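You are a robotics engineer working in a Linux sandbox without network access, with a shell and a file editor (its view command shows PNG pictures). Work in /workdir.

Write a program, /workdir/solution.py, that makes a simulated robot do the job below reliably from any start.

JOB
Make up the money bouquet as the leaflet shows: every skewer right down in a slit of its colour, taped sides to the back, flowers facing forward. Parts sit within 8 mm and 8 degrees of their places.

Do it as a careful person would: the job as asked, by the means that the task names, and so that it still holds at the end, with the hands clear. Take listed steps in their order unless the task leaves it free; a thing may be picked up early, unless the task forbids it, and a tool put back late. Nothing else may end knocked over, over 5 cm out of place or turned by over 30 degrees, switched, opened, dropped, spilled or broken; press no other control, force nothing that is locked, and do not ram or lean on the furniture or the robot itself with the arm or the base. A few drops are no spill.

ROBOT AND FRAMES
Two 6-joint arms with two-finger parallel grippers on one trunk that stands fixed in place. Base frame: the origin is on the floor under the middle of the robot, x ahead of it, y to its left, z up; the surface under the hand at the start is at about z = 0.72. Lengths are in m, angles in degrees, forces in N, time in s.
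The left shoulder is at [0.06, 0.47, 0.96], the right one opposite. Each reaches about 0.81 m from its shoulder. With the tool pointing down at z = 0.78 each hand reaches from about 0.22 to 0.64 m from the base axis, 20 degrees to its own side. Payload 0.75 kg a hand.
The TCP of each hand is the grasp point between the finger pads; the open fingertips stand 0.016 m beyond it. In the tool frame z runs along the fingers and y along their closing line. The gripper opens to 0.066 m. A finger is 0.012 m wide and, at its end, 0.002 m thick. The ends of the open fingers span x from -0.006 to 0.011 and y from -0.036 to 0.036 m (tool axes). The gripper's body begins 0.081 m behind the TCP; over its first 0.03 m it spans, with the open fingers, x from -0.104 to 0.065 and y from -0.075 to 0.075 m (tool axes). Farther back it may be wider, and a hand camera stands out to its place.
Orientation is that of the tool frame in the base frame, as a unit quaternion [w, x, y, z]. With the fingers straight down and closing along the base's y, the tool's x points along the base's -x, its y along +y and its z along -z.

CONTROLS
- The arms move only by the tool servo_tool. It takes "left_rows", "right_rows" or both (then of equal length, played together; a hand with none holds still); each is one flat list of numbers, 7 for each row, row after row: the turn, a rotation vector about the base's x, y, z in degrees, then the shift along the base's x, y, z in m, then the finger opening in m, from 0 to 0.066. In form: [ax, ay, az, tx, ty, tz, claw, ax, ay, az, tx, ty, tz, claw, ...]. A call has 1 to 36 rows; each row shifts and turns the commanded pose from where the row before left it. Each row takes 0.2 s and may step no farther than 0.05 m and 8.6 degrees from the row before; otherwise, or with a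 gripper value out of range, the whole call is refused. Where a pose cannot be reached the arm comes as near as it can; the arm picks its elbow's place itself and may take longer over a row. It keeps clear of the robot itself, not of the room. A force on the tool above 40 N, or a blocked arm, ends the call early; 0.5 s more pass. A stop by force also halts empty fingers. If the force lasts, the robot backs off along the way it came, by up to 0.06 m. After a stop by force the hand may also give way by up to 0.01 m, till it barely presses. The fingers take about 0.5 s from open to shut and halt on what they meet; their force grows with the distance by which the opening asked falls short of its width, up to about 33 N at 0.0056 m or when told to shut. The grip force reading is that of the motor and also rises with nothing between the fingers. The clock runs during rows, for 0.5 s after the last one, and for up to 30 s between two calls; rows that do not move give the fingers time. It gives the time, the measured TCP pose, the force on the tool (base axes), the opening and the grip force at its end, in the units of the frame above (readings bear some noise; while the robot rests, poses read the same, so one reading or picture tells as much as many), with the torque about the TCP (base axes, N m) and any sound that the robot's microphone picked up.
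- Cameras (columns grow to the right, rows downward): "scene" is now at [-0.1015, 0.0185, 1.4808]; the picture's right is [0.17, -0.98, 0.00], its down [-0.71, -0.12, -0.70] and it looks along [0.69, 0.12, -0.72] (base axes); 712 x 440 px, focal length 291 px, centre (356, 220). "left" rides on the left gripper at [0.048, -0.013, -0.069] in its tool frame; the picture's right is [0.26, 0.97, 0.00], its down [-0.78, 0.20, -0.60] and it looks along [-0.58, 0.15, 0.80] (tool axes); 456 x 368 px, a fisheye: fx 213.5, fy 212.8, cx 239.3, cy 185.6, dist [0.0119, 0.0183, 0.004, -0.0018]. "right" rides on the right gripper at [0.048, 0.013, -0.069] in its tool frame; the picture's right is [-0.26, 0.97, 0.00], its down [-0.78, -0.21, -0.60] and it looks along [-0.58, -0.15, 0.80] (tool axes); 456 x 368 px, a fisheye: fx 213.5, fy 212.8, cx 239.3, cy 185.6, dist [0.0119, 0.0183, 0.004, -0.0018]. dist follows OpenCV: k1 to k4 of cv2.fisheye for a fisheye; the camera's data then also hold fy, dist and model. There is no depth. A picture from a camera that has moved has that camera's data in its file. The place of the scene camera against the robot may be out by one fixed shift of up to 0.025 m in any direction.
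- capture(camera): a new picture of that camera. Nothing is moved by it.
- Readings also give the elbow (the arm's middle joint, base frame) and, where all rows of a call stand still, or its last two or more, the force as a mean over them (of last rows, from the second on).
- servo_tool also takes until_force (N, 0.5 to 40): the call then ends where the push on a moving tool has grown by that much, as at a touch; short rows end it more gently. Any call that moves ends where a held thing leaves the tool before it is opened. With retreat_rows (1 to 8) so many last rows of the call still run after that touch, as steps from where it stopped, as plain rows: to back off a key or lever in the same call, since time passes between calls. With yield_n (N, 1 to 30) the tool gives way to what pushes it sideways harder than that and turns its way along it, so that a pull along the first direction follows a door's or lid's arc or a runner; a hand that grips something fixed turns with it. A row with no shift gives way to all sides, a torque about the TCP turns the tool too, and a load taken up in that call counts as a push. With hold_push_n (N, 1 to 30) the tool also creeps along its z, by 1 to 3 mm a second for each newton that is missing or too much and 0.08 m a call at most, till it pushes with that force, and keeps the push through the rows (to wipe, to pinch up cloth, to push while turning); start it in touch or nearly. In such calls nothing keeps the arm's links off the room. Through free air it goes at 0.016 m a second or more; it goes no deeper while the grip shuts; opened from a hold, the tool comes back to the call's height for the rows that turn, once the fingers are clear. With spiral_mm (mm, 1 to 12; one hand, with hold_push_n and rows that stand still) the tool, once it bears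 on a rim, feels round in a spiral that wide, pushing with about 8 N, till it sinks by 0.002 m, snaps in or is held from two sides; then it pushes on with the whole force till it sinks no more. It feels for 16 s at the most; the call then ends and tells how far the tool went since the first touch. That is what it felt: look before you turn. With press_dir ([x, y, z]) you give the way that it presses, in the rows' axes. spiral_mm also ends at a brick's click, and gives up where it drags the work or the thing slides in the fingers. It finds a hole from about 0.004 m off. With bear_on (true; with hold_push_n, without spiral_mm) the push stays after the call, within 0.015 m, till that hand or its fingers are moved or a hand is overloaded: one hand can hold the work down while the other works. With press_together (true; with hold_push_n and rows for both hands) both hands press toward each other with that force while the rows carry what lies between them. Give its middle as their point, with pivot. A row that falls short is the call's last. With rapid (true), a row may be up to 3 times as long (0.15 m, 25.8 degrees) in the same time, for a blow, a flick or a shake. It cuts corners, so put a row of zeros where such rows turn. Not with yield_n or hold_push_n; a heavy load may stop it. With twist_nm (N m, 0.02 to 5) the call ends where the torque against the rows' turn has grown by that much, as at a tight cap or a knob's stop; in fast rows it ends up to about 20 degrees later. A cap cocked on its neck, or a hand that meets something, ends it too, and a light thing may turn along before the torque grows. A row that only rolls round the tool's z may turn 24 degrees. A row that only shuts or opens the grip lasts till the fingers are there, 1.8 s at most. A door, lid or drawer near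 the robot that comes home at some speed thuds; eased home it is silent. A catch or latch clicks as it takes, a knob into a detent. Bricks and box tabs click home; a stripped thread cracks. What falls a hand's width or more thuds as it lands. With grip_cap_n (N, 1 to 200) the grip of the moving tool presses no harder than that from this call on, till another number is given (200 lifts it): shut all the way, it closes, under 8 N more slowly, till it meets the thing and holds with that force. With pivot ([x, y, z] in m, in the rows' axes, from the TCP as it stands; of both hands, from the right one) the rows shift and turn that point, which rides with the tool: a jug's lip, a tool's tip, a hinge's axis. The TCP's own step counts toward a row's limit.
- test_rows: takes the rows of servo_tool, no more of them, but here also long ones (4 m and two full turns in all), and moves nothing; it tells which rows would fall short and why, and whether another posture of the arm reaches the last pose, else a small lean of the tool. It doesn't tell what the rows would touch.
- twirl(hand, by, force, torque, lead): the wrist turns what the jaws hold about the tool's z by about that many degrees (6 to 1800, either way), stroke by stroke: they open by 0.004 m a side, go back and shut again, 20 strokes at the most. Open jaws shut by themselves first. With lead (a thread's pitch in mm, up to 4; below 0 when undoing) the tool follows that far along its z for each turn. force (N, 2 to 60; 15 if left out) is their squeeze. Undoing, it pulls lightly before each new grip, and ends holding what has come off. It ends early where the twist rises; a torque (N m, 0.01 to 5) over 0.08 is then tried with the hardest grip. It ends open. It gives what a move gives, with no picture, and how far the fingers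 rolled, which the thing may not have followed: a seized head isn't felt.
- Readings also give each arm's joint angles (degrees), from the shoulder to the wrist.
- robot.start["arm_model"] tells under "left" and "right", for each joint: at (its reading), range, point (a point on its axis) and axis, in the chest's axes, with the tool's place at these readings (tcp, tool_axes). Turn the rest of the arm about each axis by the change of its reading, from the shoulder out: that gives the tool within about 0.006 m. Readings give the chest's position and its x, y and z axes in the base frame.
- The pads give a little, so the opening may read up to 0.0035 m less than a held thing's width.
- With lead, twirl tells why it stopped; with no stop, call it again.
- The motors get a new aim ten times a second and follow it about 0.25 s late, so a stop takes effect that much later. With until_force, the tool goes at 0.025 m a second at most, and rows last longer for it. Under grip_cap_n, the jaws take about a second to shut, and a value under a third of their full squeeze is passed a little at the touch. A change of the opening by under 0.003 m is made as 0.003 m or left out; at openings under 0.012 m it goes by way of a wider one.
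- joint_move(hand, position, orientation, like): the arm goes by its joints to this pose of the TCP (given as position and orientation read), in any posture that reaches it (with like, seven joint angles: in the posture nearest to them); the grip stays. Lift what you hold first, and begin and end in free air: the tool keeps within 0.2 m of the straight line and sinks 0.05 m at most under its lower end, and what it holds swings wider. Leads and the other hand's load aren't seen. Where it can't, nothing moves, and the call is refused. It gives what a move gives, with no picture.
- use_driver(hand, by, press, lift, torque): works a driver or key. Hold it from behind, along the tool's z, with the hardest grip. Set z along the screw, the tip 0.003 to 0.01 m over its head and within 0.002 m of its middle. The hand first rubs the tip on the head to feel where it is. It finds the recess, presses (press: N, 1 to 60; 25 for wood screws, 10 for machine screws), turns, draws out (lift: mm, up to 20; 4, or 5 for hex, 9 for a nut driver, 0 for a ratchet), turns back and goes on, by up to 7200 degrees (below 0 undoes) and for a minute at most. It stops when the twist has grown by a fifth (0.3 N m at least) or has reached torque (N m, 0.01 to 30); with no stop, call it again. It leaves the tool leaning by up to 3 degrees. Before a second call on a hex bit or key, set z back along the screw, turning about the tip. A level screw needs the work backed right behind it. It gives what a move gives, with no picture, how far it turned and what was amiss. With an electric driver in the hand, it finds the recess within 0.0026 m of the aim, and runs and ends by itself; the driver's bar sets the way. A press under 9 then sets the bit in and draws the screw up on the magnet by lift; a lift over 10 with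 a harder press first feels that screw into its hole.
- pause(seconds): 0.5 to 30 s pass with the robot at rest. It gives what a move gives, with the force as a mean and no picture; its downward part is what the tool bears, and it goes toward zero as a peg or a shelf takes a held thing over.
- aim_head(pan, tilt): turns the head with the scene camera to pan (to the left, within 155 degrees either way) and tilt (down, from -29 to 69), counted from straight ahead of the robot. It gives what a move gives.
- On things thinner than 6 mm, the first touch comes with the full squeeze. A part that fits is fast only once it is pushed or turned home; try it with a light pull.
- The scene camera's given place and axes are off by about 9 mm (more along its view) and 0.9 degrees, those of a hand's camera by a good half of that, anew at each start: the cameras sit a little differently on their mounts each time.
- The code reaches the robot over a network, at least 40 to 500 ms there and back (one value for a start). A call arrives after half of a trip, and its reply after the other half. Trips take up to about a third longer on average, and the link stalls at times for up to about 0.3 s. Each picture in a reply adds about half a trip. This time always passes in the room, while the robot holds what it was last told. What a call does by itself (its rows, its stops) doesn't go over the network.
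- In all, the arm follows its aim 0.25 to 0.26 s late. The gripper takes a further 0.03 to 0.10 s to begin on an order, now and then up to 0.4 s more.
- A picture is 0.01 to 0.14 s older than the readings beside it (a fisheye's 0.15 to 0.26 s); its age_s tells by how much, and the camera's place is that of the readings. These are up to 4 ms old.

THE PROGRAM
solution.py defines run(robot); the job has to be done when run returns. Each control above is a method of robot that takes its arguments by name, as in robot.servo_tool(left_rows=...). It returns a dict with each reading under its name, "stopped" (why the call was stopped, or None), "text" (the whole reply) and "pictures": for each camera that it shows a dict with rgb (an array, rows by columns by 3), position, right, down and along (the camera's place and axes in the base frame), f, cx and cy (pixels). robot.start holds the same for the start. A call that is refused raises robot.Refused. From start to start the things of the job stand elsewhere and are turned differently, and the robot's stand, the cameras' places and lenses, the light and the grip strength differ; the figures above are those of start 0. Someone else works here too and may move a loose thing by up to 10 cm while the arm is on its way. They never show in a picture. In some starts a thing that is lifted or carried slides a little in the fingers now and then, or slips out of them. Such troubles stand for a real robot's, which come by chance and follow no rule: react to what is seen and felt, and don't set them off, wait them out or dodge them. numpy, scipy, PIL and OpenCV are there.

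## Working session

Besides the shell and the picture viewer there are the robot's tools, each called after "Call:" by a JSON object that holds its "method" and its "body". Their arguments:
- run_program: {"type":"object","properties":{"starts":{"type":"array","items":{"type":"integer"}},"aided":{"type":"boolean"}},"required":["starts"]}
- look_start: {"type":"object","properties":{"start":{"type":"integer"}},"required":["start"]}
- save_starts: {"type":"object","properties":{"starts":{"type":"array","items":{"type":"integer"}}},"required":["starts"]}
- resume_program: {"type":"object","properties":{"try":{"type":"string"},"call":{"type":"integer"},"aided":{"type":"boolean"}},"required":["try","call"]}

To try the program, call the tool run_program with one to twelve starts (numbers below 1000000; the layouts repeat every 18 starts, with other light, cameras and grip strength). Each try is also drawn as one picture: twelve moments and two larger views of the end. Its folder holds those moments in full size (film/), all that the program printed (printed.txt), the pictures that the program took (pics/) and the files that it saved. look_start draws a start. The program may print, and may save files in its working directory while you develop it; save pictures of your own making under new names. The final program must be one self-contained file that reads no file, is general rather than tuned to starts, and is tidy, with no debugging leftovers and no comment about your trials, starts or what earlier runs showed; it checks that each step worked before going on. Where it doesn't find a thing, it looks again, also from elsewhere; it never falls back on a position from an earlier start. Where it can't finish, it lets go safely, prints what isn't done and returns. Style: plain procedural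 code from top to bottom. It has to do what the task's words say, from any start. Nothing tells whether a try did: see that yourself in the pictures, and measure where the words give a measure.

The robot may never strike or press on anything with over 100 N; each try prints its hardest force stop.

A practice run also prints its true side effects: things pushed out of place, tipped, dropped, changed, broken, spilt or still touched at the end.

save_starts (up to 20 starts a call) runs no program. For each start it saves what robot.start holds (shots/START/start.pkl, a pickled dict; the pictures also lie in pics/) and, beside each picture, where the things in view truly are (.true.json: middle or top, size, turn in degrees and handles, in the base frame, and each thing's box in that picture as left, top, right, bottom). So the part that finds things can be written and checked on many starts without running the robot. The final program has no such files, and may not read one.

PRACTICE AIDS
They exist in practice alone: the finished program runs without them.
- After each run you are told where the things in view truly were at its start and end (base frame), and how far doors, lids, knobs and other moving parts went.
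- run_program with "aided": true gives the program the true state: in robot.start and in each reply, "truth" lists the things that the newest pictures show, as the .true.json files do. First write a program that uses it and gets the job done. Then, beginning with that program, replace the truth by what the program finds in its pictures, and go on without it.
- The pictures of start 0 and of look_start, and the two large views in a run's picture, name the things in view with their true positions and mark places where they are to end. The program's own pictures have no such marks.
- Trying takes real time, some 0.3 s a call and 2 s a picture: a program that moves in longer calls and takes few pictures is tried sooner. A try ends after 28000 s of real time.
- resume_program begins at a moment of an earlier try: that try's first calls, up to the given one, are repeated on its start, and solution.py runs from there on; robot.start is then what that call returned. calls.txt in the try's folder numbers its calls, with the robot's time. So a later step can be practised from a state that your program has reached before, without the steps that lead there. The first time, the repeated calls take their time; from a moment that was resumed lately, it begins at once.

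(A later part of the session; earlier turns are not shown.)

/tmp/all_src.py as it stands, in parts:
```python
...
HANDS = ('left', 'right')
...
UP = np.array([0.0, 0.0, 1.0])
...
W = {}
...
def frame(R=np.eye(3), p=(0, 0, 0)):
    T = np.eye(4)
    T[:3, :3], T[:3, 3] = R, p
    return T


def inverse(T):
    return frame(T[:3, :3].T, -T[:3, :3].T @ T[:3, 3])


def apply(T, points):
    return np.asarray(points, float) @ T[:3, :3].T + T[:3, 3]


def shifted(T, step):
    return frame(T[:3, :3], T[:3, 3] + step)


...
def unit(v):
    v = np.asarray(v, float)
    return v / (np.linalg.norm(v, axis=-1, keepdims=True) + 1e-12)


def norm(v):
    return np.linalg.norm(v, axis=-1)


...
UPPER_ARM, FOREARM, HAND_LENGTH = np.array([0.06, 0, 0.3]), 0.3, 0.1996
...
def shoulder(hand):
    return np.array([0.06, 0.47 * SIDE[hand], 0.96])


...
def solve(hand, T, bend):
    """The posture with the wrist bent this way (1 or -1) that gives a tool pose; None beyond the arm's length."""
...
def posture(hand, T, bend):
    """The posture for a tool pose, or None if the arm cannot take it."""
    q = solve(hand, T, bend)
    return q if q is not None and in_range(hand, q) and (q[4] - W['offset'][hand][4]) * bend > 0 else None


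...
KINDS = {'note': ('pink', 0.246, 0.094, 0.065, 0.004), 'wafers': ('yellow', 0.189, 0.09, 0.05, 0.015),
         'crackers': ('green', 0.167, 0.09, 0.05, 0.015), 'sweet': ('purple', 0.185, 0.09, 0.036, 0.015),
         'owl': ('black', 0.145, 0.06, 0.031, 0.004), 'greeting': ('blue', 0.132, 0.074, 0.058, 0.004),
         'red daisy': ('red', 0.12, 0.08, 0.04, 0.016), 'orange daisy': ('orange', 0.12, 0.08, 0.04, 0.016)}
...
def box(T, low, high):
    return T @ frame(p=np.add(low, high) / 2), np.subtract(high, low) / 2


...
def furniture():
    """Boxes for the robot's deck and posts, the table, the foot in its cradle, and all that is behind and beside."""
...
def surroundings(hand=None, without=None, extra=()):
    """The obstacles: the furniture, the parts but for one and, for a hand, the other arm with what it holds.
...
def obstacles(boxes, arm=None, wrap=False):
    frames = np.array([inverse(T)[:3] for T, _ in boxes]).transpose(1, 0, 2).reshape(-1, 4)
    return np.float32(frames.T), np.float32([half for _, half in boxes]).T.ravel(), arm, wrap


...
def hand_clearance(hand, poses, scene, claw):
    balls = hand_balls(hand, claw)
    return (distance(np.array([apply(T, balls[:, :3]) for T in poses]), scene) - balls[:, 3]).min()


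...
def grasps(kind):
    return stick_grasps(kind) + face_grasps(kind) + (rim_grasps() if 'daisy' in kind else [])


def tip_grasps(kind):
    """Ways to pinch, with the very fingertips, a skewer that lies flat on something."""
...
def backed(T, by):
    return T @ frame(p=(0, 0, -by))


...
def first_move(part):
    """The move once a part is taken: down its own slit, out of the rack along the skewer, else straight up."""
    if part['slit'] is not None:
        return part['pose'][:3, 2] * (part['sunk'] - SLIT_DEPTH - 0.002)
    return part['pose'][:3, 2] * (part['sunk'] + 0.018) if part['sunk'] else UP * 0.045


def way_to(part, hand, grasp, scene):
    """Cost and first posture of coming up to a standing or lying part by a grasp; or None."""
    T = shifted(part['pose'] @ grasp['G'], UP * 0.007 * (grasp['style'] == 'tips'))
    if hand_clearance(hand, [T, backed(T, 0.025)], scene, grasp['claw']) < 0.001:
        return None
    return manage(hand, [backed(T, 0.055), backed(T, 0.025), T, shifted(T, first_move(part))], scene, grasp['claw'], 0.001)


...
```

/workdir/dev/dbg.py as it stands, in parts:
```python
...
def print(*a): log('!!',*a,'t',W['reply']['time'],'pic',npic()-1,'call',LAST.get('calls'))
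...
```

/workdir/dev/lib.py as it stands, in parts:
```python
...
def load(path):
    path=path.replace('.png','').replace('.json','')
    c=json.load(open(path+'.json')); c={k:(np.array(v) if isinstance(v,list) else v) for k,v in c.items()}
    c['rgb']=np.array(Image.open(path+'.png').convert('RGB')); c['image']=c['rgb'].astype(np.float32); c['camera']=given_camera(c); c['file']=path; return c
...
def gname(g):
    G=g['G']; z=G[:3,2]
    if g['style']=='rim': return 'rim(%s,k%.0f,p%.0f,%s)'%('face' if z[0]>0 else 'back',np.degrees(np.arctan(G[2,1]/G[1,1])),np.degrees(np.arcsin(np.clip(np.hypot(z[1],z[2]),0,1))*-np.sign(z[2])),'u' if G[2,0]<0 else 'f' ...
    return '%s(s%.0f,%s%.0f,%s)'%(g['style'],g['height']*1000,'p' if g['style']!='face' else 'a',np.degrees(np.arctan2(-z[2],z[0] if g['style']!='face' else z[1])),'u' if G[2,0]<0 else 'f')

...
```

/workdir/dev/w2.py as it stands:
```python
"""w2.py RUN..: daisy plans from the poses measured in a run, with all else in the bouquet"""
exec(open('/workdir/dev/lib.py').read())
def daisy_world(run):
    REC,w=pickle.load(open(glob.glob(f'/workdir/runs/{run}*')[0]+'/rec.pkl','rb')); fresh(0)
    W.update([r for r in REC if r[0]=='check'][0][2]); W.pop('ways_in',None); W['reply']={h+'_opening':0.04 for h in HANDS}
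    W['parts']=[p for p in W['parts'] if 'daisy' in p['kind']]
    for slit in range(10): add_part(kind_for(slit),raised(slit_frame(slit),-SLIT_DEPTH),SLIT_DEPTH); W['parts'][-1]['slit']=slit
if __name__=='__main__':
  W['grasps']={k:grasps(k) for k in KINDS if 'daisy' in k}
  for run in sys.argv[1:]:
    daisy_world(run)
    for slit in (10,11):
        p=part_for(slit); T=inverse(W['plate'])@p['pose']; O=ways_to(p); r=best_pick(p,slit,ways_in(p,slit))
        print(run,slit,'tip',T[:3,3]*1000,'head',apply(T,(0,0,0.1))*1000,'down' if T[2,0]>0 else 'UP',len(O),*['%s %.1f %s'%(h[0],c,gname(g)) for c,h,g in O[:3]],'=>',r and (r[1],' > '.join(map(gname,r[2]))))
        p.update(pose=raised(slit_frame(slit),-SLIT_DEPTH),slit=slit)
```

```bash
cd /workdir; cat src/f_look.py src/g_stick.py; cat dev/dbg.py
```

```text
# ---------------------------------------------------------------- looking

def around(centre, near, far, count=350):
    """Places for a camera round a point, mostly above it."""
    ways = unit(RANDOM.normal(size=(count, 3)) + (-0.4, 0, 0.5))
    return centre + ways * RANDOM.uniform(near, far, (count, 1))


def in_sight(hand, q, targets, scene):
    """Which of the targets the hand's camera sees at posture q."""
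    camera = forward(hand, q) @ camera_in_tool(hand)
    ways, far = unit(targets - camera[:3, 3]), norm(targets - camera[:3, 3])
    steps = np.minimum(np.arange(0.022, far.max(), 0.006), far[:, None] - 0.012)
    line = camera[:3, 3] + ways[:, None] * steps[..., None]
    fingers = hand_balls(hand, W['reply'][hand + '_opening'])[:42]
    own = cdist(line[:, :20].reshape(-1, 3), apply(forward(hand, q), fingers[:, :3])) - fingers[:, 3]
    return ((distance(line, scene).min(1) > 0.003) & (own.reshape(len(line), -1).min(1) > 0.001)
            & (ways @ camera[:3, 2] > 0.7))


def viewpoints(hand, targets, eyes, rate, sight, room=0.02):
    """Postures, best first, from which the hand's camera sees the targets; rate(q, eye) gives their cost."""
    centre, mount, options = targets.mean(0), camera_in_tool(hand)[:3, 3], []
    for eye in np.repeat(eyes, 3, 0):
        x, y, z = unit(centre - eye)
        R = aimed(np.degrees(np.arctan2(y, x)), -np.degrees(np.arcsin(z)), RANDOM.uniform(-180, 180))
        R = R @ spin(1, RANDOM.uniform(-5, 20))
        for bend in (1, -1):
            q = posture(hand, frame(R, eye - R @ mount), bend)
            if q is not None:
                options.append((rate(q, eye) + strain(hand, q), q))
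    options, scene, seen = sorted(options, key=first), surroundings(hand), []
    for cost, q in options:
        if len(seen) >= 12 or seen and cost > min(seen, key=first)[0]:
            break
        if clearance(hand, q, scene, W['reply'][hand + '_opening'])[0] > room:
            share = in_sight(hand, q, targets, sight).mean()
            if share > 0.45:
                seen.append((cost + 3 * (1 - share), q))
    return [q for _, q in sorted(seen, key=first)]


def look(hand, targets, eyes, rate, sight=None, room=0.02):
    """Go to a good viewpoint and take a picture; None if there is none."""
    for q in viewpoints(hand, targets, eyes, rate, sight or surroundings(hand), room)[:2]:
        try:
            travel(hand, q)
        except Trouble:
            continue
        play(hand, [])
        return picture(hand)
    return None


def effort(hand, q):
    return norm((q - joints(hand)) * JOINT_REACH)


def park(hand):
    """Take a hand out of the other's way."""
    place = np.array([0.3, 0.46 * SIDE[hand], 1.13])
    if norm(tool(hand)[:3, 3] - place) > 0.06:
        options = [posture(hand, frame(aimed(-heading * SIDE[hand], pitch, roll), place), bend) for heading, pitch, roll, bend
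                   in product((-30, 0, 30, 60), (0, 30, 60), range(-180, 180, 45), (1, -1))]
        travel(hand, min((q for q in options if q is not None), key=lambda q: effort(hand, q) + strain(hand, q)))


def plate_targets():
    return apply(W['plate'], [(x, y, 0.004) for x in (-0.025, 0, 0.03) for y in (-0.04, 0, 0.04)])


def sight_plate(pic, reach=0.0):
    """Measure a hand camera's pose against the plate, searching within reach first; None if it is not seen well."""
    plate, doubt, reaches = W['plate'], (0.01, 0.002), (4, 3, 2, 1.5)
    if reach:
        quality, plate = match_plate(pic, plate, reach)
        if quality < 0.4:
            return None
        doubt, reaches = (0.1, 0.02), (8, 6, 4, 3, 2, 1.5, 1.5)
    camera, information, count = fit_plate(pic, inverse(plate) @ pic['camera'], doubt, reaches)
    return (camera, information, count) if count > (70 if reach else 30) else None


def learn_from(pic, sighting):
    note_view(pic['name'], pic['motors'], *sighting[:2])
    spots = [(0.016, y, 0) for y in (-0.02, 0, 0.02)] + [(x, y, 0) for x in (-0.012, 0) for y in (-0.018, 0.018)]
    white = np.median(sample(pic['image'], project(pic, spots, sighting[0])), 0)
    if white.max() < 245:
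        W['whites'][pic['name']].append(white / white.mean())


def find_plate():
    """A first guess of the plate's place, from the head's camera."""
    for pan, tilt in ((0, 48), (-25, 45), (25, 45), (0, 30)):
        take_reply(W['robot'].aim_head(pan=pan, tilt=tilt))
        play('left', [], rest=2)
        quality, plate = match_plate(picture('scene'), frame(p=(0.5, 0, PLATE_HEIGHT)), 0.35, 0.002, (1,), range(-20, 21, 5))
        if quality > 0.6:
            return plate
    raise Trouble('the wrapped foot is not in sight')


def unexplored(height):
    """Boxes for the table's sides, as long as it is not known what stands there."""
    return [box(W['plate'], (-0.25, -1, -0.1), (0.3, 1, height))] + [
        box(W['plate'], (-0.22, y, -0.1), (0.3, y + 0.8, 0.18)) for y in (-0.97, 0.17)]


def learn_the_arms():
    """View the plate from many postures, first from safely high, and calibrate the arms on it; gives the pictures."""
    pictures = []
    for height, near, far, count in ((0.24, 0.3, 0.42, 2), (-0.01, 0.13, 0.3, 7)):
        for hand in HANDS:
            park(OTHER[hand])
            for _ in range(count):
                W['racks'] = []
                sight, W['racks'] = surroundings(hand), unexplored(height)
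                done = np.array([joints(hand)] + [motors for h, motors, _, _ in W['views'] if h == hand])
                eyes = around(W['plate'][:3, 3], near, far)
                pic = look(hand, plate_targets(), eyes[unit(eyes - W['plate'][:3, 3])[:, 2] > 0.5],
                           lambda q, eye: 3 * norm(eye - W['plate'][:3, 3]) - 0.4 * norm((done - q) * (2, 2, 2, 1, 1, 1)).min(),
                           sight, 0.03)
                sighting = pic and sight_plate(pic, 0.12 if len(done) < 3 else 0.04)
                if sighting:
                    learn_from(pic, sighting)
                    calibrate()
                    pictures.append(pic)
    if min(sum(view[0] == hand for view in W['views']) for hand in HANDS) < 4:
        raise Trouble('the plate could not be seen well enough')
    return pictures


def survey_pictures():
    """Pictures of both sides of the table, from the front, from between the racks and from above."""
    pictures, zones = [], W['racks']
    for hand in HANDS[::-1]:
        park(OTHER[hand])
        side = np.array([1, SIDE[hand], 1])
        targets = apply(W['plate'], [side * (x, 0.26, z) for x in (-0.14, -0.05, 0.05) for z in (-0.03, 0.05)])
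        for wish in ((-0.2, 0.02, 0.08), (-0.1, 0.05, 0.14), (-0.25, 0.14, 0.16), (-0.22, 0.33, 0.3), (-0.02, 0.46, 0.28)):
            wish, W['racks'] = apply(W['plate'], side * wish), []
            sight, W['racks'] = surroundings(hand), zones
            pictures.append(look(hand, targets, wish + RANDOM.normal(size=(300, 3)) * 0.05,
                                 lambda q, eye: 10 * norm(eye - wish) + 0.3 * effort(hand, q), sight))
    return [pic for pic in pictures if pic]


# ---------------------------------------------------------------- measuring a skewer

def chroma(pic, colours):
    """Red over green and green over blue, as logarithms, with the camera's colour cast taken out."""
    whites = W['whites'].get(pic['name'])
    level = np.log(colours / (np.median(whites, 0) if whites else 1) + 8)
    return level[..., 0] - level[..., 1], level[..., 1] - level[..., 2]


def like_stick(pic, colours, kind):
    """How much colours are like a bamboo skewer's, or a daisy's stem's (0 to 1)."""
    a, b = chroma(pic, colours)
    if 'daisy' in kind:
        return np.exp(-((a + 0.24) / 0.17) ** 2 - ((b - 0.58) / 0.3) ** 2)
    return np.exp(-((a - 0.21) / 0.17) ** 2 - ((b - a - 0.32) / 0.2) ** 2)


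def ridge(like, half, flank):
    """By how much a stripe of this half width (in columns) stands out from both its flanks."""
    u = np.arange(-int(half + flank) - 1, int(half + flank) + 2)
    inner = np.clip(half + 0.5 - abs(u), 0, 1)
    outer = np.clip(half + flank + 0.5 - abs(u), 0, 1) - inner
    mean = [ndimage.correlate1d(like, w / w.sum(), axis=-1, mode='nearest') for w in (inner, outer * (u < 0), outer * (u > 0))]
    return mean[0] - np.maximum(mean[1], mean[2])


def stick_end(like, s, near, reach, sign):
    """Where, within reach of near, the stick's colour begins (sign 1) or ends (-1) along the line; None if unclear."""
    inside, outside = [np.mean([np.roll(like, -way * k) for k in range(1, count)], 0) for way, count in ((sign, 14), (-sign, 8))]
    step = np.where(abs(s - near) < reach, inside - outside, 0)
    best = step.argmax()
    return s[best] if step[best] > 0.3 and outside[best] < 0.4 * inside[best] else None


def other_sticks(T):
    """Points along the bare skewers of all parts but the one at pose T."""
    lines = [apply(pose_of(part), np.arange(part['sunk'], KINDS[part['kind']][2], 0.001)[:, None] * UP)
             for part in W['parts'] if norm(pose_of(part)[:3, 3] - T[:3, 3]) > 0.014]
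    return np.vstack(lines + [(0, 0, -10)])


def find_stick(pic, T, kind, span, reach, swing):
    """Find a skewer near where pose T puts it, up to reach aside and swing (radians) askew.

    span is the stretch of it that may be in view. Gives rays to two points of its middle line and, if that is
    seen, to its point; or None if it is not found.
    """
    eye, cell, middle = pic['camera'][:3, 3], 0.0003, np.mean(span)
    across = unit(np.cross(T[:3, 2], apply(T, (0, 0, middle)) - eye))
    s, u = np.arange(-reach - 0.01, span[1] + 0.01, 0.0006), np.arange(-1, 1, cell)
    u = u[abs(u) < reach + swing * np.ptp(span) / 2 + 0.007]

    def point(s, u):
        return T[:3, 3] + np.multiply.outer(s, T[:3, 2]) + np.multiply.outer(u, across)

    pixel = norm(point(middle, 0) - eye) / pic['f']
    half = max(abs(across @ T[:3, :2]) @ STICK_HALF, pixel)
    colours = sample(pic['image'], project(pic, point(*np.meshgrid(s, u, indexing='ij'))))
    like = like_stick(pic, colours, kind)
    if half < 2 * pixel:
        # A thin stick is blurred with what is behind it.
        crisp = np.maximum(2.2 * colours - 1.2 * ndimage.gaussian_filter1d(colours, 1.5 * pixel / cell, axis=1), 0)
        like = np.maximum(like, like_stick(pic, ndimage.gaussian_filter1d(crisp, 2, axis=0), kind))
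    # Where other skewers stand behind it, neither its line nor its point can be told.
    normal, others = np.cross(across, T[:3, 2]), other_sticks(T) - eye
    depth = (others @ normal) / ((T[:3, 3] - eye) @ normal)
    others = (others / np.maximum(depth, 0.01)[:, None] + eye - T[:3, 3]) @ np.c_[T[:3, 2], across]
    apart = cKDTree(others).query(np.stack(np.meshgrid(s, u, indexing='ij'), -1), distance_upper_bound=0.012)[0]
    apart = np.float32(np.minimum(apart, 0.012))
    stripes = np.float32(np.maximum(ridge(like, half / cell, max(0.002, 2 * pixel) / cell), 0) * (apart > 0.002))
    rows, best = (s > span[0]) & (s < span[1]), (0, 0, 0)
    for slope in np.arange(-swing, swing + 1e-9, 0.005):
        columns = np.arange(len(u)) + (slope * (s[rows] - middle) / cell)[:, None]
        score = sample(stripes, np.stack(np.broadcast_arrays(columns, np.flatnonzero(rows)[:, None]), -1)).mean(0)
        score *= (abs(u) < reach) * (1 - 0.3 * (u / reach) ** 2) * (1 - 0.2 * (slope / swing) ** 2)
        best = max(best, (score.max(), u[score.argmax()], slope))
    line = best[1] + best[2] * (s - middle)
    path = np.stack([(line - u[0]) / cell, np.arange(len(s))], -1)
    strength = sample(stripes, path) * rows
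    if (strength > 0.15).sum() * 0.0006 < min(0.008 + reach, 0.016, 0.5 * np.ptp(span)):
        return None
    marks = list(np.interp((0.12, 0.88), np.cumsum(strength) / strength.sum(), s))
    end = stick_end(sample(np.float32(like), path), s, 0, reach + 0.002, 1)
    if end is not None and span[0] < 0.01 and sample(apart, path)[abs(s - end - 0.001) < 0.004].min() > 2 * half:
        marks.append(end)
    return [unit(point(at, np.interp(at, s, line)) - eye) for at in marks]


def fit_stick(kind, T, sightings, shift, swing):
    """The pose near T that agrees best with sightings (eye, rays), and how uncertain it is across and along."""
    pivot = frame(p=(0, 0, KINDS[kind][2] / 2))
    seen = [(eye, way, k == 2) for eye, ways in sightings for k, way in enumerate(ways)]

    def posed(x):
        return T @ pivot @ nudge([x[0], x[1], 0, *x[2:]]) @ inverse(pivot)

    def misfit(x):
        P, misses = inverse(posed(x)), list(x / np.repeat([swing, shift], [2, 3]))
        for eye, way, is_point in seen:
            eye, way = apply(P, eye), P[:3, :3] @ way
            flat, error = norm(way[:2]), 0.0002 + 0.0015 * norm(eye - pivot[:3, 3])
            if is_point:
                misses.append((eye[2] - way[2] * (eye[:2] @ way[:2]) / flat ** 2 - 0.0008) * flat / 1.5 / error)
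            else:
                misses.append((eye[0] * way[1] - eye[1] * way[0]) / flat / error)
        return np.array(misses)

    while True:
        fit = least_squares(misfit, np.zeros(5), x_scale=[0.02, 0.02, 0.001, 0.001, 0.001], loss='soft_l1', f_scale=1.5)
        if abs(fit.fun[5:]).max(initial=0) < 3.5:
            break
        del seen[abs(fit.fun[5:]).argmax()]
    spread = np.linalg.inv(fit.jac.T @ fit.jac + 1e-6 * np.eye(5))
    return posed(fit.x), np.sqrt(np.linalg.eigvalsh(spread[2:4, 2:4])[-1]), np.sqrt(spread[4, 4])


def bare_span(part):
    """The stretch of a part's skewer that is neither in a slit nor behind the body."""
    return part['sunk'] + 0.005, KINDS[part['kind']][2] - (0.02 if 'daisy' in part['kind'] else 0.002)


def stick_targets(part):
    low, high = bare_span(part)
    return apply(pose_of(part), [(0, 0, s) for s in np.linspace(low - 0.003, min(high, low + 0.05), 6)])


def view_stick(part, hand, earlier, by_plate):
    """Take a picture of a part's skewer, from another side than the earlier ones (places of the eye)."""
    T, targets = pose_of(part), stick_targets(part)
    centre, others = targets[1], other_sticks(T)[::5]
    sides = [unit(np.cross(T[:3, 2], eye - centre)) for eye in earlier]

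    def rate(q, eye):
        way = unit(eye - centre)
        side, backdrop = np.cross(T[:3, 2], way), norm(np.cross(others - centre, way)).min()
        return (0.8 * effort(hand, q) + 6 * norm(eye - centre) + 3 * max(0.7 - side @ side, 0) + max(0.6 - 60 * backdrop, 0)
                + 2.5 * max([(unit(side) @ other) ** 2 for other in sides], default=0) + 4 * by_plate * max(0.45 - way[2], 0))

    sight = surroundings(hand, without=part, extra=part_boxes(part['kind'], T)[1:])
    targets = np.vstack([targets, targets[:2]] + [plate_targets()[1::2]] * by_plate)
    return look(hand, targets, around(centre, 0.11, 0.26), rate, sight)


def in_view(part, hand):
    """Whether a hand's camera, as it stands, has a good view of a part's skewer."""
    targets = stick_targets(part)
    sight = surroundings(hand, without=part, extra=part_boxes(part['kind'], pose_of(part))[1:])
    return norm(targets[0] - tool(hand)[:3, 3]) < 0.22 and in_sight(hand, joints(hand), targets, sight).mean() > 0.6


def examine(part, hand, shift, swing, by_plate=False, fine=0.001):
    """Measure a part's pose with a hand's camera, and the holder's if it helps; False if it is not where expected."""
    guess, eyes, sightings, hits, missed = pose_of(part), [], [], 0, 0
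    at_rest = [h for h in (part['hand'], hand) if h and (h != hand or in_view(part, hand))]
    for name in at_rest + [None] * 4:
        pic = picture(name) if name else view_stick(part, hand, eyes, by_plate)
        if pic is None:
            break
        if by_plate:
            set_by_plate(pic)
        ways = find_stick(pic, guess, part['kind'], bare_span(part), 3 * shift, 3 * swing)
        if ways or pic['name'] == hand:
            eyes.append(pic['camera'][:3, 3])
        if pic['name'] == hand:
            hits, missed = hits + bool(ways), missed + (not ways)
        if ways:
            sightings.append((pic['camera'][:3, 3], ways))
            T, across, along = fit_stick(part['kind'], guess, sightings, shift, swing)
            if hits and across < fine and (along < 0.0021 or part['sunk']):
                missed = 0
                break
        if missed > 2:
            break
    if hits and hits >= missed:
        set_pose(part, T)
    return bool(hits and hits >= missed)


def glance(part, hand):
    """Correct a part's pose by one picture from where a hand stands; False if the skewer is not where expected."""
    pic, T = picture(hand), pose_of(part)
    ways = find_stick(pic, T, part['kind'], bare_span(part), 0.006, 0.06)
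    if ways:
        set_pose(part, fit_stick(part['kind'], T, [(pic['camera'][:3, 3], ways)], 0.0015, 0.025)[0])
    return bool(ways)


def body_begins(pic, kind, T):
    """Where along the skewer, seen from the front, the body begins; None if that is not seen."""
    body, thickness = KINDS[kind][2], KINDS[kind][4]
    s = np.arange(body - 0.045, body + 0.065, 0.0006)
    if 'daisy' in kind:
        head = apply(T, np.stack(np.broadcast_arrays(-thickness / 2, np.linspace(-0.016, 0.016, 9), s[:, None]), -1))
        like = like_tint(pic, sample(pic['image'], project(pic, head)), TINTS[kind]).mean(1)
        like = ndimage.uniform_filter1d(np.minimum(like, like.max() / 2), 68)
        return s[like > 0.97 * like.max()].mean() - 0.02 if like.max() > 0.05 else None
    line = apply(T, np.stack(np.broadcast_arrays(-STICK_HALF[0], np.array([-0.001, 0, 0.001]), s[:, None]), -1))
    like = like_stick(pic, sample(pic['image'], project(pic, line)), kind).mean(1)
    for at in s[(s > body - 0.03) & (s < body + 0.025)][::4]:
        end = stick_end(like, s, at, 0.0035, -1)
        if end is not None and abs(end - at) < 0.0025:
            eye = apply(inverse(T), pic['camera'][:3, 3])
            return end - (eye[2] - end) / eye[0] * (thickness / 2 - 2 * STICK_HALF[0])
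    return None


def depth_in(pic, part):
    """How deep a picture from the front shows a part to stand in its slit; None if it does not show it there."""
    kind, S = part['kind'], slit_frame(part['slit'])
    set_by_plate(pic)
    T = raised(S, -part['sunk'])
    ways = find_stick(pic, T, kind, bare_span(part), 0.005, 0.12)
    if not ways:
        return None
    T = fit_stick(kind, T, [(pic['camera'][:3, 3], ways)], 0.003, 0.05)[0]
    begin = body_begins(pic, kind, T)
    if begin is None:
        return None
    T = raised(T, begin - KINDS[kind][2])
    if not runs_into(part['slit'], T) or body_match(kind, T, [pic]) < 0.06:
        return None
    part['pose'] = T
    return -apply(inverse(S), T[:3, 3])[2]


def runs_into(slit, T):
    """Whether a skewer at pose T is in line with a slit."""
    T = inverse(slit_frame(slit)) @ T
    return (abs(T[:2, 3] - T[:2, 2] * T[2, 3] / T[2, 2]) < (0.004, 0.0045)).all() and T[2, 2] > np.cos(np.radians(9))


def seen_depth(part, hand, earlier):
    """Look from the front, away from earlier places of the eye, how deep a part stands in its slit."""
    kind, T = part['kind'], part['pose']
    body, tinted = KINDS[kind][2], TINTS[kind][4]
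    targets = apply(T, [(-KINDS[kind][4] * (s > body), 0, s)
                        for s in (body - 0.018, body - 0.01, body - 0.003, body + 0.004, tinted + 0.01, tinted + 0.03)])

    def rate(q, eye):
        way = unit(eye - targets[2]) @ T[:3, :3]
        return (0.8 * effort(hand, q) + 6 * norm(eye - targets[2]) + 3 * (1 + way[0]) + 4 * (way[2] - 0.1) ** 2
                + sum(max(1 - norm(eye - other) / 0.06, 0) for other in earlier))

    eyes = targets[2] + unit(RANDOM.normal(size=(350, 3)) * 0.4 - T[:3, 0]) * RANDOM.uniform(0.12, 0.24, (350, 1))
    pic = look(hand, np.vstack([targets, targets, plate_targets()[1::2]]), eyes, rate, surroundings(hand, without=part))
    if pic is None:
        return None
    earlier.append(pic['camera'][:3, 3])
    return depth_in(pic, part)


def set_by_plate(pic):
    """Take a camera's pose from the plate in its picture, where that is well seen."""
    sighting = sight_plate(pic)
    if sighting:
        pic['camera'] = W['plate'] @ sighting[0]
    return sighting


def set_pose(part, T):
    if part['hand']:
        part['hold'] = inverse(tool(part['hand'])) @ T
    part['pose'] = T


# ---- development wrappers
import builtins, pickle, time, copy
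np.set_printoptions(precision=1, suppress=True, linewidth=200)
LAST={}; T0=time.time(); LIMIT=1e9
LOGF=open('log.txt','w'); REC=[]
def log(*a): builtins.print(*a,file=LOGF,flush=True)
def print(*a): log('!!',*a,'t',W['reply']['time'],'pic',npic()-1,'call',LAST.get('calls'))
def npic(): return sum(r[0]=='pic' for r in REC)
class Enough(Exception): pass
_follow=follow
def follow(hand,path,step=0.03,**o):
    b=joints(hand); ok=_follow(hand,path,step,**o); r=W['reply']
    REC.append(('move',hand,b,path[-1],W['command'][hand],W['motors'][hand],W['way'][hand].copy(),W['offset'][hand].copy(),r[hand+'_force'],r[hand+'_torque'],ok))
    T=forward(hand,path[-1])
    if W.get('verbose',0) or not ok: log('  mv',hand[0],'t',r['time'],'to',T[:3,3]*1000,'err',(tool(hand)[:3,3]-T[:3,3])*1000,np.degrees(rotvec(tool(hand)[:3,:3]@T[:3,:3].T)),'F',r[hand+'_force'],'w',r[hand+'_opening'],'' if ok else 'STOP')
    return ok
_picture=picture
def picture(name):
    p=_picture(name); p['index']=npic()
    REC.append(('pic',name,p['camera'].copy(),{h:tool(h) for h in HANDS},dict(claws={h:W['reply'][h+'_opening'] for h in HANDS},motors={h:W['motors'][h].copy() for h in HANDS},truth=LAST.get('truth'),parts=copy.deepcopy(W.get('parts')),plate=W.get('plate'),time=W['reply']['time'],call=LAST['calls'])))
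    return p
def dump(): pickle.dump((REC,{k:v for k,v in W.items() if k not in('robot','reply','grasps')}),open('rec.pkl','wb'))
class Spy:
    def __init__(s,r): s.r=r; s.start=r.start; s.Refused=r.Refused
    def call(s,k,a):
        if time.time()-T0>LIMIT: raise Enough()
        try: return getattr(s.r,k)(**a)
        except s.Refused as e: log('REFUSED',k,str(e)[:300]); raise
    def __getattr__(s,k):
        def f(**a):
            r=s.call(k,a); LAST['calls']=LAST.get('calls',0)+1
            if k=='capture':
                LAST['truth']=r.get('truth')
                for t in LAST['truth'] or []:
                    if t['name'].startswith('wrapped'): LAST.setdefault('foot',t['centre'])
            if r.get('sound'): log('SOUND',r.get('time'),r['sound'],'call',LAST['calls'])
            if r.get('stopped') or any('out of reach' in x for x in r): log('STOPPED',r.get('time'),k,r.get('stopped'),[r[x] for x in r if 'out of reach' in x],'call',LAST['calls'])
            return r
        return f
real_run=run
def run(robot):
    try: experiment(Spy(robot))
    except Enough: log('time limit')
    except Exception:
        import traceback; log(traceback.format_exc())
    finally: checkpoint('end'); dump()
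NAMES={'banknote':'note','yellow w':'wafers','green cr':'crackers','purple sweet on':'sweet','black ow':'owl','blue gre':'greeting','red silk':'red daisy','orange s':'orange daisy'}
def kind_of(t): return next((v for k,v in NAMES.items() if t['name'].startswith(k) and 'carton' not in t['name']),None)
def frame_off():
    f=LAST.get('foot'); return W['plate'][:3,3]-(f[0]-0.049,f[1],0.797) if f is not None else np.zeros(3)
def middle(kind): _,L,b,w,th=KINDS[kind]; return np.array((0.0012-th/2,0,L/2))
def nearest_truth(part):
    tr=[t for t in (LAST.get('truth') or []) if kind_of(t)==part['kind']]; c=apply(pose_of(part),middle(part['kind']))
    return min(tr,key=lambda t:norm(t['centre']-c),default=None)
def vs_truth(part):
    t=nearest_truth(part); T=pose_of(part)
    if not t: return 'no truth'
    return 'true-est %s tilt %d/%.0f yaw %d'%((t['centre']+frame_off()-apply(T,middle(part['kind'])))*1000,t['tilt'],np.degrees(np.arccos(T[2,2])),t['yaw'])
def true_in_slit(part,slit):
    t=nearest_truth(part)
    return 'TRUE %s tilt %d/%.0f'%((apply(inverse(slit_frame(slit)),t['centre']+frame_off())-middle(part['kind']))*1000,t['tilt'],np.degrees(np.arccos(slit_frame(slit)[2,2]))) if t else ''
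def gname(g):
    G=g['G']; z=G[:3,2]
    if g['style']=='rim': return 'rim(%s,k%.0f,p%.0f,%s)'%('face' if z[0]>0 else 'back',np.degrees(np.arctan(G[2,1]/G[1,1])),np.degrees(np.arcsin(np.clip(np.hypot(z[1],z[2]),0,1))*-np.sign(z[2])),'u' if G[2,0]<0 else 'f')
    return '%s(s%.0f,%s%.0f,%s)'%(g['style'],g['height']*1000,'p' if g['style']!='face' else 'a',np.degrees(np.arctan2(-z[2],z[0] if g['style']!='face' else z[1])),'u' if G[2,0]<0 else 'f')
def checkpoint(tag=''):
    n=LAST.get('calls',0); REC.append(('check',n,copy.deepcopy({k:v for k,v in W.items() if k not in('robot','reply','grasps')}),copy.deepcopy(LAST.get('foot')))); log('CHECK',n,tag,'t',W['reply']['time'],'real %.0f cpu %.0f'%(time.time()-T0,time.process_time()),'pic',npic())
def wrap(name,after=None,before=None):
    f=globals()[name]
    def g(*a,**k):
        if before: before(*a,**k)
        r=f(*a,**k)
        if after: after(r,*a,**k)
        return r
    globals()[name]=g
wrap('find_stick',lambda r,pic,T,kind,span,reach,swing: REC.append(('find',pic['index'],pic['camera'].copy(),T.copy(),kind,span,reach,swing,r)) or FITS.append('' if r else '%dx'%pic['index']))
FITS=[]
def after_fit(r,kind,T,s,*a):
    d=gap(T,r[0]); LAST['fit']='rot %s tip %s sd %.1f %.1f %s'%(np.degrees(d[:2]),d[3:]*1000,r[1]*1000,r[2]*1000,''.join(str(len(ways)) for _,ways in s))
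wrap('fit_stick',after_fit)
def fresh_fit(*a,**k): FITS.clear(); LAST['fit']=''; LAST['p0']=npic()
wrap('examine',lambda r,part,hand,*a,**k: log('  examine',hand[0],r,'pic %d-%d'%(LAST['p0'],npic()-1),*filter(None,FITS),LAST['fit'],vs_truth(part)),fresh_fit)
wrap('glance',lambda r,part,hand,*a,**k: log('  glance',hand[0],r,'pic',npic()-1,LAST['fit'],vs_truth(part)),fresh_fit)
wrap('seen_depth',lambda r,part,hand,eyes: log('  depth',hand[0],r and round(r*1000,1),'pic',npic()-1,LAST['fit'],true_in_slit(part,part['slit'])),fresh_fit)
wrap('grip',lambda r,hand,o,**k: o<0.001 and not k and log('  grip',hand[0],r,W['reply'][hand+'_gripper_force']))
TIPS=[]
wrap('tip_in',lambda r,slit,part: TIPS.append(r*1000))
wrap('peck',lambda r,part,slit,aim: log('  enter',r,*[t-np.r_[aim,0]*1000 for t in TIPS],'call',LAST['calls']),lambda *a: TIPS.clear())
wrap('gone_in',lambda r,part,slit: log('  in_mouth',r,'call',LAST['calls'],true_in_slit(part,slit) if by_body(part['grasp']) and part['sunk'] else ''))
GL=[]
wrap('glide',lambda r,hand,*a,**k: held(hand) and GL.append(pose_of(held(hand))[:3,3]))
wrap('slide',lambda r,part,mouth,goal: log('  slide to %.0f:'%(goal*1000),*['%.0f'%(apply(inverse(mouth),p)[2]*1000) for p in GL],'aside',apply(inverse(mouth),pose_of(part)[:3,3])[:2]*1000),lambda *a: GL.clear())
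wrap('step_aside',None,lambda hand: log('  step_aside',hand[0],'call',LAST['calls']))
wrap('home_in',lambda r,hand,*a,**k: norm(r)>0.002 and log('  home',hand[0],r*1000))
wrap('best_pick',lambda r,part,slit,ins: log(' PICK',part['kind'],r and (r[1],round(r[0],1),' > '.join(map(gname,r[2])))))
wrap('pass_on',None,lambda part,takes: log(' PASS',part['hand'][0],gname(as_held(part)),'>',gname(takes),'call',LAST['calls']))
wrap('put_in',None,lambda part,slit: log(' PUT',part['hand'][0],gname(as_held(part)),'call',LAST['calls']))
wrap('take',None,lambda part,hand,grasp,lightly=False: lightly and log(' PRESS',hand[0],gname(grasp),'call',LAST['calls']))
wrap('find_in_hand',lambda r,part: log('  find_in_hand',r,vs_truth(part)))
wrap('loose_parts',lambda r,pics,kind: log('  loose',kind,len(pics),*['%.2f %s'%(q,(apply(T,(0,0,0.1))-W['plate'][:3,3])*1000) for q,T in r[:2]],'pic',npic()-1))
wrap('settle_pose',lambda r,pics,kind,T: log('  settle',r is not None and ('down' if r[2,0]>0 else 'UP','tape %.2f body %.2f'%(taped_side_seen(pics,kind,r),body_match(kind,r,pics,True)),vs_truth(dict(kind=kind,hand=None,pose=r)))))
wrap('add_part',lambda r,kind,T,sunk: log('  add',kind,(T[:3,3]-W['plate'][:3,3])*1000))
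wrap('survey',lambda r,p: log('racks',*[np.r_[apply(inverse(W['plate']),T[:3,3])-h,apply(inverse(W['plate']),T[:3,3])+h][[0,1,3,4]]*1000 for T,h in W['racks'][:-1]]),lambda p: log('plate',W['plate'][:3,3]*1000,'off',frame_off()*1000,len(p),'offsets',*[np.degrees(W['offset'][h]) for h in HANDS]))
wrap('fill',lambda r,slit: log('SLIT',slit,'done' if r else 'FAILED'),lambda slit: checkpoint('slit %d'%slit))
_by=by_joints
def by_joints(hand,q):
    b=joints(hand); t=W['reply']['time']; ok=_by(hand,q)
    if not ok or abs(joints(hand)-q).max()>0.04: log('  jm',hand[0],ok,'%.1fs'%(W['reply']['time']-t),np.degrees(q-b),'err',np.degrees(joints(hand)-q),W['reply']['stopped'])
    return ok
```

```bash
cd /workdir; cat dev/lib.py dev/sum.py; ls runs | tail -40
```

```text
import sys,glob,json,pickle,time,os
_src=''.join(open(f).read() for f in sorted(glob.glob('/workdir/src/*.py')))
open('/tmp/all_src.py','w').write(_src)
exec(compile(_src,'/tmp/all_src.py','exec'))
from PIL import Image
np.set_printoptions(precision=2,suppress=True,linewidth=200)
def load(path):
    path=path.replace('.png','').replace('.json','')
    c=json.load(open(path+'.json')); c={k:(np.array(v) if isinstance(v,list) else v) for k,v in c.items()}
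    c['rgb']=np.array(Image.open(path+'.png').convert('RGB')); c['image']=c['rgb'].astype(np.float32); c['camera']=given_camera(c); c['file']=path; return c
def show(im,scale=1,out='/workdir/pics/z.png'):
    im=np.clip(im,0,255).astype(np.uint8)
    if scale!=1: im=cv2.resize(im,None,fx=scale,fy=scale,interpolation=cv2.INTER_CUBIC)
    Image.fromarray(im).save(out)
def tile(ims,cols):
    h=max(i.shape[0] for i in ims); w=max(i.shape[1] for i in ims); M=np.zeros((h*((len(ims)+cols-1)//cols),w*cols,3),np.uint8)
    for k,i in enumerate(ims):
        i=np.clip(i,0,255); i=np.dstack([i]*3) if i.ndim==2 else i
        M[(k//cols)*h:(k//cols)*h+i.shape[0],(k%cols)*w:(k%cols)*w+i.shape[1]]=i
    return M
def dots(im,uv,col,scale=1,r=1):
    for u in np.reshape(uv,(-1,2)):
        if np.all(abs(u)<3000): cv2.circle(im,tuple(np.round(((u+0.5)*scale-0.5)*16).astype(int)),r*16,col,-1,cv2.LINE_AA,4)
def big(pic,scale): return cv2.resize(pic['rgb'],None,fx=scale,fy=scale,interpolation=cv2.INTER_CUBIC)
def runlog(run):
    """(pic file, last reply) pairs from an xlib log"""
    L=pickle.load(open(f'/workdir/runs/{run}/log.pkl','rb')); files=[f for f in sorted(glob.glob(f'/workdir/runs/{run}/pics/*.png')) if '/000_' not in f]
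    out=[]; last=None
    for t,r in L:
        if t=='move': last=r
        if t.startswith('cap'): out.append((files[len(out)],last))
    return out
def fresh(start):
    s=pickle.load(open(f'/workdir/shots/{start}/start.pkl','rb'))
    W.update(offset={h:np.zeros(6) for h in HANDS},mount_error={h:np.zeros(6) for h in HANDS},views=[],last_seen={},bound_for={h:[] for h in HANDS},mount={h:inverse(forward(h,read_joints(s,h)))@given_camera(s['pictures'][h]) for h in HANDS})
    return s
def recpics(run):
    """pictures of a dbg run, with calibrated cameras and both tool poses"""
    run=glob.glob(f'/workdir/runs/{run}*')[0]; REC,w=pickle.load(open(run+'/rec.pkl','rb')); W.update(w)
    files=[f for f in sorted(glob.glob(run+'/pics/*.png'),key=lambda f:int(f.split('/')[-1].split('_')[0])) if '/000_' not in f]; out=[]
    for f,r in zip(files,[r for r in REC if r[0]=='pic']):
        p=load(f); p['name']=r[1]; p['tools']=r[3]; p['extra']=r[4]
        if r[2] is not None: p['camera']=r[2]
        elif r[1] in HANDS: p['camera']=r[3][r[1]]@camera_in_tool(r[1])
        p['open']=unhidden(p,r[1],(r[4].get('claws') or {}).get(r[1],0.04)) if r[1] in HANDS else np.ones(p['image'].shape[:2],np.float32)
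        out.append(p)
    return out
def rectify(p,T,xr,yr,cell,tick=0.02):
    """plane z=0 of frame T; columns x, rows -y"""
    X,Y=np.meshgrid(np.arange(*xr,cell),np.arange(yr[1],yr[0],-cell)); im=sample(p['image'],project(p,apply(T,np.dstack([X,Y,0*X])))); im=np.ascontiguousarray((255*(np.clip(im,0,255)/255)**0.6).astype(np.uint8)); ov=im.copy()
    for x in np.arange(np.ceil(xr[0]/tick)*tick,xr[1],tick): u=int(round((x-xr[0])/cell)); cv2.line(ov,(u,0),(u,9999),(255,255,0) if abs(x)<1e-6 else (0,255,255),1); cv2.putText(im,'%d'%round(x*1000),(u+1,10),0,0.35,(255,0,0)); cv2.putText(ov,'%d'%round(x*1000),(u+1,10),0,0.35,(255,0,0))
    for y in np.arange(np.ceil(yr[0]/tick)*tick,yr[1],tick): v=int(round((yr[1]-y)/cell)); cv2.line(ov,(0,v),(9999,v),(255,255,0) if abs(y)<1e-6 else (0,255,255),1); cv2.putText(im,'%d'%round(y*1000),(1,v-1),0,0.35,(255,0,0)); cv2.putText(ov,'%d'%round(y*1000),(1,v-1),0,0.35,(255,0,0))
    return cv2.addWeighted(im,0.7,ov,0.3,0)
NAMES={'banknote':'note','yellow w':'wafers','green cr':'crackers','purple sweet on':'sweet','black ow':'owl','blue gre':'greeting','red silk':'red daisy','orange s':'orange daisy'}
def truths(start):
    seen={}
    for f in glob.glob(f'/workdir/shots/{start}/pics/*.true.json'):
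        t=json.load(open(f))
        for x in (t if isinstance(t,list) else t['things']): seen[x['name'],tuple(x['centre'])]=x
    return list(seen.values())
def true_part(t):
    kind=next((v for k,v in NAMES.items() if t['name'].startswith(k)),None)
    if not kind: return None
    _,L,b,w,th=KINDS[kind]
    R=spin(2,t['yaw']+90)@spin(1,-t['tilt'] if t['tilt']>30 else 0)
    return dict(kind=kind,hand=None,slit=None,tried=[],sunk=RACK_DEPTH*(t['tilt']<30),pose=frame(R,t['centre'])@frame(p=(th/2-0.0015,0,-L/2)))
def true_world(start):
    s=fresh(start); T=truths(start); f=next((t['centre'] for t in T if t['name'].startswith('wrapped')),None) or np.array(min((t['centre'] for t in T if 'note' in t['name']),key=first))+(0.193,-0.235,0)
    W['plate']=frame(p=(f[0]-0.049,f[1],0.8)); W['parts']=sorted([p for p in map(true_part,T) if p],key=lambda p:p['pose'][0,3]); P=W['plate']
    W['racks']=[box(P,(-0.162,-0.32,-0.1),(0.12,-0.205,-0.045)),box(P,(-0.162,0.215,-0.1),(0.12,0.3,-0.045)),box(P,(-0.25,0.37,-0.1),(0.3,1,0.06))]
    W['motors']={h:read_joints(s,h) for h in HANDS}; W['reply']=s; return s
def gname(g):
    G=g['G']; z=G[:3,2]
    if g['style']=='rim': return 'rim(%s,k%.0f,p%.0f,%s)'%('face' if z[0]>0 else 'back',np.degrees(np.arctan(G[2,1]/G[1,1])),np.degrees(np.arcsin(np.clip(np.hypot(z[1],z[2]),0,1))*-np.sign(z[2])),'u' if G[2,0]<0 else 'f')
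    return '%s(s%.0f,%s%.0f,%s)'%(g['style'],g['height']*1000,'p' if g['style']!='face' else 'a',np.degrees(np.arctan2(-z[2],z[0] if g['style']!='face' else z[1])),'u' if G[2,0]<0 else 'f')

def true_parts(P):
    """true parts at the start, in the calibrated frame"""
    tr={}
    for p in P[::-1]:
        for t in p['extra'].get('truth') or []:
            if 'carton' not in t['name']: tr[t['name'],tuple(np.round(t['centre'],2)) if 'note' in t['name'] else 0]=t
    foot=[t for t in tr.values() if t['name'].startswith('wrapped')][0]['centre']; off=W['plate'][:3,3]-(foot[0]-0.049,foot[1],0.797)
    parts=[q for q in map(true_part,tr.values()) if q]
    for q in parts: q['pose']=shifted(q['pose'],off)
    return parts
"""sum.py RUN [from to]: one line per slit"""
import sys,re,glob
lo,hi=(int(sys.argv[2]),int(sys.argv[3])) if len(sys.argv)>3 else (0,99)
for run in sorted(glob.glob(f'/workdir/runs/{sys.argv[1]}*')):
    print('==',run.split('/')[-1]); out=[]; t0=0; slit=-1
    def flush(t):
        if out and lo<=slit<=hi or out and slit<0:
            o=[]
            for x in out:
                if o and o[-1][0]==x: o[-1][1]+=1
                else: o.append([x,1])
            s=' '.join(x+('*%d'%n if n>1 else '') for x,n in o)
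            print('%d (%.0fs) %s'%(slit,t-t0,s[:int(sys.argv[4]) if len(sys.argv)>4 else 420]))
    for l in open(run+'/log.txt'):
        w=l.split()
        if not w: continue
        if w[0]=='CHECK':
            t=float(w[w.index('t')+1]); flush(t); out=[]; t0=t; slit=int(w[3]) if w[2]=='slit' else 99
        elif w[0]=='PICK': m=re.search(r"'(left|right)'.*?'(\w+\(.*?\))",l); out.append('K:'+(m[1][0]+' '+m[2] if m else 'none'))
        elif w[0]=='PASS': out.append('>'+w[4])
        elif w[0] in('PUT','PRESS'): out.append(w[0]+w[1])
        elif w[0]=='enter': out.append('E'+'-+'[w[1]=='True'])
        elif w[0]=='in_mouth': m=re.search(r'TRUE \[(.*?)\]',l); out.append('M'+'-+'[w[1]=='True']+('(%.0f)'%-float(m[1].split()[2]) if m else ''))
        elif w[0]=='depth': m=re.search(r'TRUE \[(.*?)\]',l); out.append('D%s'%w[2]+('/%.1f'%-float(m[1].split()[2]) if m else ''))
        elif w[0]=='examine' and w[2]=='False': out.append('x')
        elif w[0]=='find_in_hand': out.append('fih'+w[1][0])
        elif w[0]=='settle' : out.append('settle'+('-' if w[1]=='False' else '+'))
        elif w[0]=='!!': out.append('!['+re.sub(r'.*slit: | t \d.*','',l.strip())[-24:]+']')
        elif w[0]=='STOPPED': m=re.search(r'(\d+)(\.\d)? N',l); out.append('STOP'+(m[1] if m else 'left' if 'left the' in l else ':'+' '.join(w[3:6])))
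        elif w[0]=='SOUND': out.append('SND:'+' '.join(w[2:-2])[:30])
        elif w[0]=='SLIT' and w[2]!='done': out.append('FAILED')
        elif w[0] in('Traceback','REFUSED','time'): out.append(w[0])
004_start9
005_start0
006_start0
007_start0
008_start0
009_start0
010_start0
011_start0
012_start0
013_start0
014_start0
015_start0
016_start0
016_start7
017_start0
018_start0
019_start0
020_start0
021_start0
022_start0
023_start0
024_start0
025_start1
025_start2
025_start6
025_start7
026_start0
026_start1
026_start2
026_start3
026_start6
026_start7
027_start0
027_start1
027_start2
027_start3
028_start0
028_start7
029_start0
030_start7
```

```bash
cd /workdir; cat > dev/w3.py <<'EOF'
exec(open('/workdir/dev/w2.py').read().split("if __name__")[0])
from collections import Counter
W['grasps']={k:grasps(k) for k in KINDS if 'daisy' in k}
for run,kind in (('026_start7','orange daisy'),('026_start6','red daisy')):
    daisy_world(run); p=[q for q in W['parts'] if q['kind']==kind][0]
    T=inverse(W['plate'])@p['pose']; print(run,W['plate'][:3,3],T[:3,3]*1000,apply(T,(0,0,0.1))*1000,T[:3,0]); print([np.r_[apply(inverse(W['plate']),B[:3,3])-h,apply(inverse(W['plate']),B[:3,3])+h][[0,1,3,4]]*1000 for B,h in W['racks'][:-1]])
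    for level in (0,1):
        if level:
            z=unit(T[:3,2]*(1,1,0)); x=UP*np.sign(T[2,0]); R=np.c_[x,np.cross(z,x),z]; T=frame(R,(*T[:2,3],-0.0768 if x[2]<0 else -0.063)); p['pose']=W['plate']@T
        scene=surroundings(without=p); C=Counter()
        for hand,g in product(HANDS,W['grasps'][kind]+tip_grasps(kind)):
            Tt=shifted(p['pose']@g['G'],UP*0.007*(g['style']=='tips'))
            poses=[backed(Tt,0.055),backed(Tt,0.025),Tt,shifted(Tt,first_move(p))]
            reach=any(all(posture(hand,X,b) is not None for X in poses) for b in (1,-1))
            if not reach: C[g['style'],'reach']+=1; continue
            F=furniture(); names=['deck','post','table','foot','cradle','wall','sh','sh','rack','rack','kit']
            bad=tuple(n for n,b in zip(names,F) if hand_clearance(hand,[Tt,backed(Tt,0.025)],obstacles([b]),g['claw'])<0.001)
            if hand_clearance(hand,[Tt,backed(Tt,0.025)],obstacles([box(np.eye(4),(9,9,9),(10,10,10))],None,True),g['claw'])<0.001: bad+=('wrap',)
            if not bad: bad=('ok' if way_to(p,hand,g,scene) else 'arm',)
            C[g['style'],hand[0],bad]+=1
        print(level,*sorted(C.items(),key=str),sep='\n  ')
EOF
OPENBLAS_NUM_THREADS=1 python3 dev/w3.py
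```

```text
026_start7 [ 0.54 -0.03  0.8 ] [ 128.7  -235.33  -74.22] [ 176.09 -147.41  -79.22] [-0.02 -0.04 -1.  ]
[array([-184., -326.,  114., -198.]), array([-174.,  210.,  116.,  302.])]
0
  (('edge', 'reach'), 234)
  (('face', 'reach'), 68)
  (('front', 'reach'), 46)
  (('rim', 'reach'), 392)
  (('tips', 'r', ('rack',)), 1)
  (('tips', 'reach'), 287)
1
  (('edge', 'reach'), 234)
  (('face', 'reach'), 68)
  (('front', 'reach'), 46)
  (('rim', 'reach'), 392)
  (('tips', 'r', ('rack',)), 2)
  (('tips', 'reach'), 286)
026_start6 [ 0.5  -0.07  0.8 ] [ 141.61 -234.92  -54.61] [ 145.07 -332.24  -77.37] [ 0.01 -0.23  0.97]
[array([-166., -324.,  120., -200.]), array([-168.,  206.,  112.,  310.])]
0
  (('edge', 'reach'), 234)
  (('face', 'reach'), 68)
  (('front', 'reach'), 46)
  (('rim', 'r', ('table', 'rack')), 20)
  (('rim', 'r', ('table',)), 6)
  (('rim', 'reach'), 366)
  (('tips', 'reach'), 288)
1
  (('edge', 'reach'), 234)
  (('face', 'reach'), 68)
  (('front', 'reach'), 46)
  (('rim', 'r', ('arm',)), 1)
  (('rim', 'r', ('ok',)), 5)
  (('rim', 'r', ('rack', 'wrap')), 1)
  (('rim', 'r', ('rack',)), 17)
  (('rim', 'r', ('table', 'rack')), 3)
  (('rim', 'r', ('table', 'rack', 'wrap')), 1)
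  (('rim', 'reach'), 364)
  (('tips', 'reach'), 288)
```

```bash
cd /workdir; cat > dev/w3.py <<'EOF'
exec(open('/workdir/dev/w2.py').read().split("if __name__")[0])
W['grasps']={k:grasps(k) for k in KINDS if 'daisy' in k}
daisy_world('026_start7'); p=[q for q in W['parts'] if q['kind']=='orange daisy'][0]; print(W['plate'][:3,3]*1000,np.degrees(W['offset']['right']))
for g in tip_grasps('orange daisy'):
    T=p['pose']@g['G']
    if T[2,2]<0 and T[1,2]>0.2 and g['height']<0.03:
        w=T[:3,3]-HAND_LENGTH*T[:3,2]-shoulder('right'); q=solve('right',T,1)
        print(gname(g),T[:3,3],T[:3,2],'%.3f'%norm(w),q is not None and np.degrees(q))
EOF
OPENBLAS_NUM_THREADS=1 python3 dev/w3.py
```

```text
[543.37 -34.07 801.71] [-0.24 -0.24 -0.27 -1.69  0.34 -6.12]
tips(s15,p-40,u) [ 0.68 -0.26  0.74] [ 0.29  0.53 -0.8 ] 0.570 [ 10.69  64.85  50.77  40.1   46.24 -74.11]
tips(s15,p-40,f) [ 0.67 -0.26  0.74] [ 0.29  0.53 -0.8 ] 0.567 [ 10.25  64.47  52.47  41.03  45.5  104.28]
tips(s15,p-30,u) [ 0.68 -0.26  0.74] [ 0.22  0.4  -0.89] 0.590 [ 13.14  69.44  37.46  23.95  56.58 -58.32]
tips(s15,p-30,f) [ 0.67 -0.26  0.74] [ 0.22  0.4  -0.89] 0.586 [ 12.69  68.24  40.57  24.62  55.02 120.26]
tips(s15,p-20,u) [ 0.68 -0.25  0.74] [ 0.14  0.26 -0.96] 0.614 False
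tips(s15,p-20,f) [ 0.68 -0.26  0.74] [ 0.14  0.26 -0.96] 0.609 False
tips(s27,p-40,u) [ 0.68 -0.25  0.74] [ 0.29  0.53 -0.8 ] 0.578 [ 11.61  67.11  46.18  38.49  47.52 -71.19]
tips(s27,p-40,f) [ 0.68 -0.25  0.74] [ 0.29  0.53 -0.8 ] 0.575 [ 11.19  66.6   48.12  39.44  46.65 107.16]
tips(s27,p-30,u) [ 0.68 -0.25  0.74] [ 0.22  0.4  -0.89] 0.598 [ 14.    73.4   29.47  22.72  59.95 -55.55]
tips(s27,p-30,f) [ 0.68 -0.25  0.74] [ 0.22  0.4  -0.89] 0.594 [ 13.56  71.61  33.76  23.44  57.82 122.84]
tips(s27,p-20,u) [ 0.68 -0.24  0.74] [ 0.14  0.26 -0.96] 0.622 False
tips(s27,p-20,f) [ 0.68 -0.25  0.74] [ 0.14  0.26 -0.96] 0.618 False
```

```bash
cd /workdir; python3 -c "
import pickle
s=pickle.load(open('shots/0/start.pkl','rb'))
for j in s['arm_model']['right']['joints'] if 'joints' in s['arm_model']['right'] else s['arm_model']['right']: print(j)
"; ls shots | wc -l; ls runs/030_start7 runs/030_start7/*
```

```text
at
range
point
axis
slides
tcp
tool_axes
18
runs/030_start7:
pics

runs/030_start7/pics:
000_left.json
000_left.png
000_right.json
000_right.png
000_scene.json
000_scene.png
```

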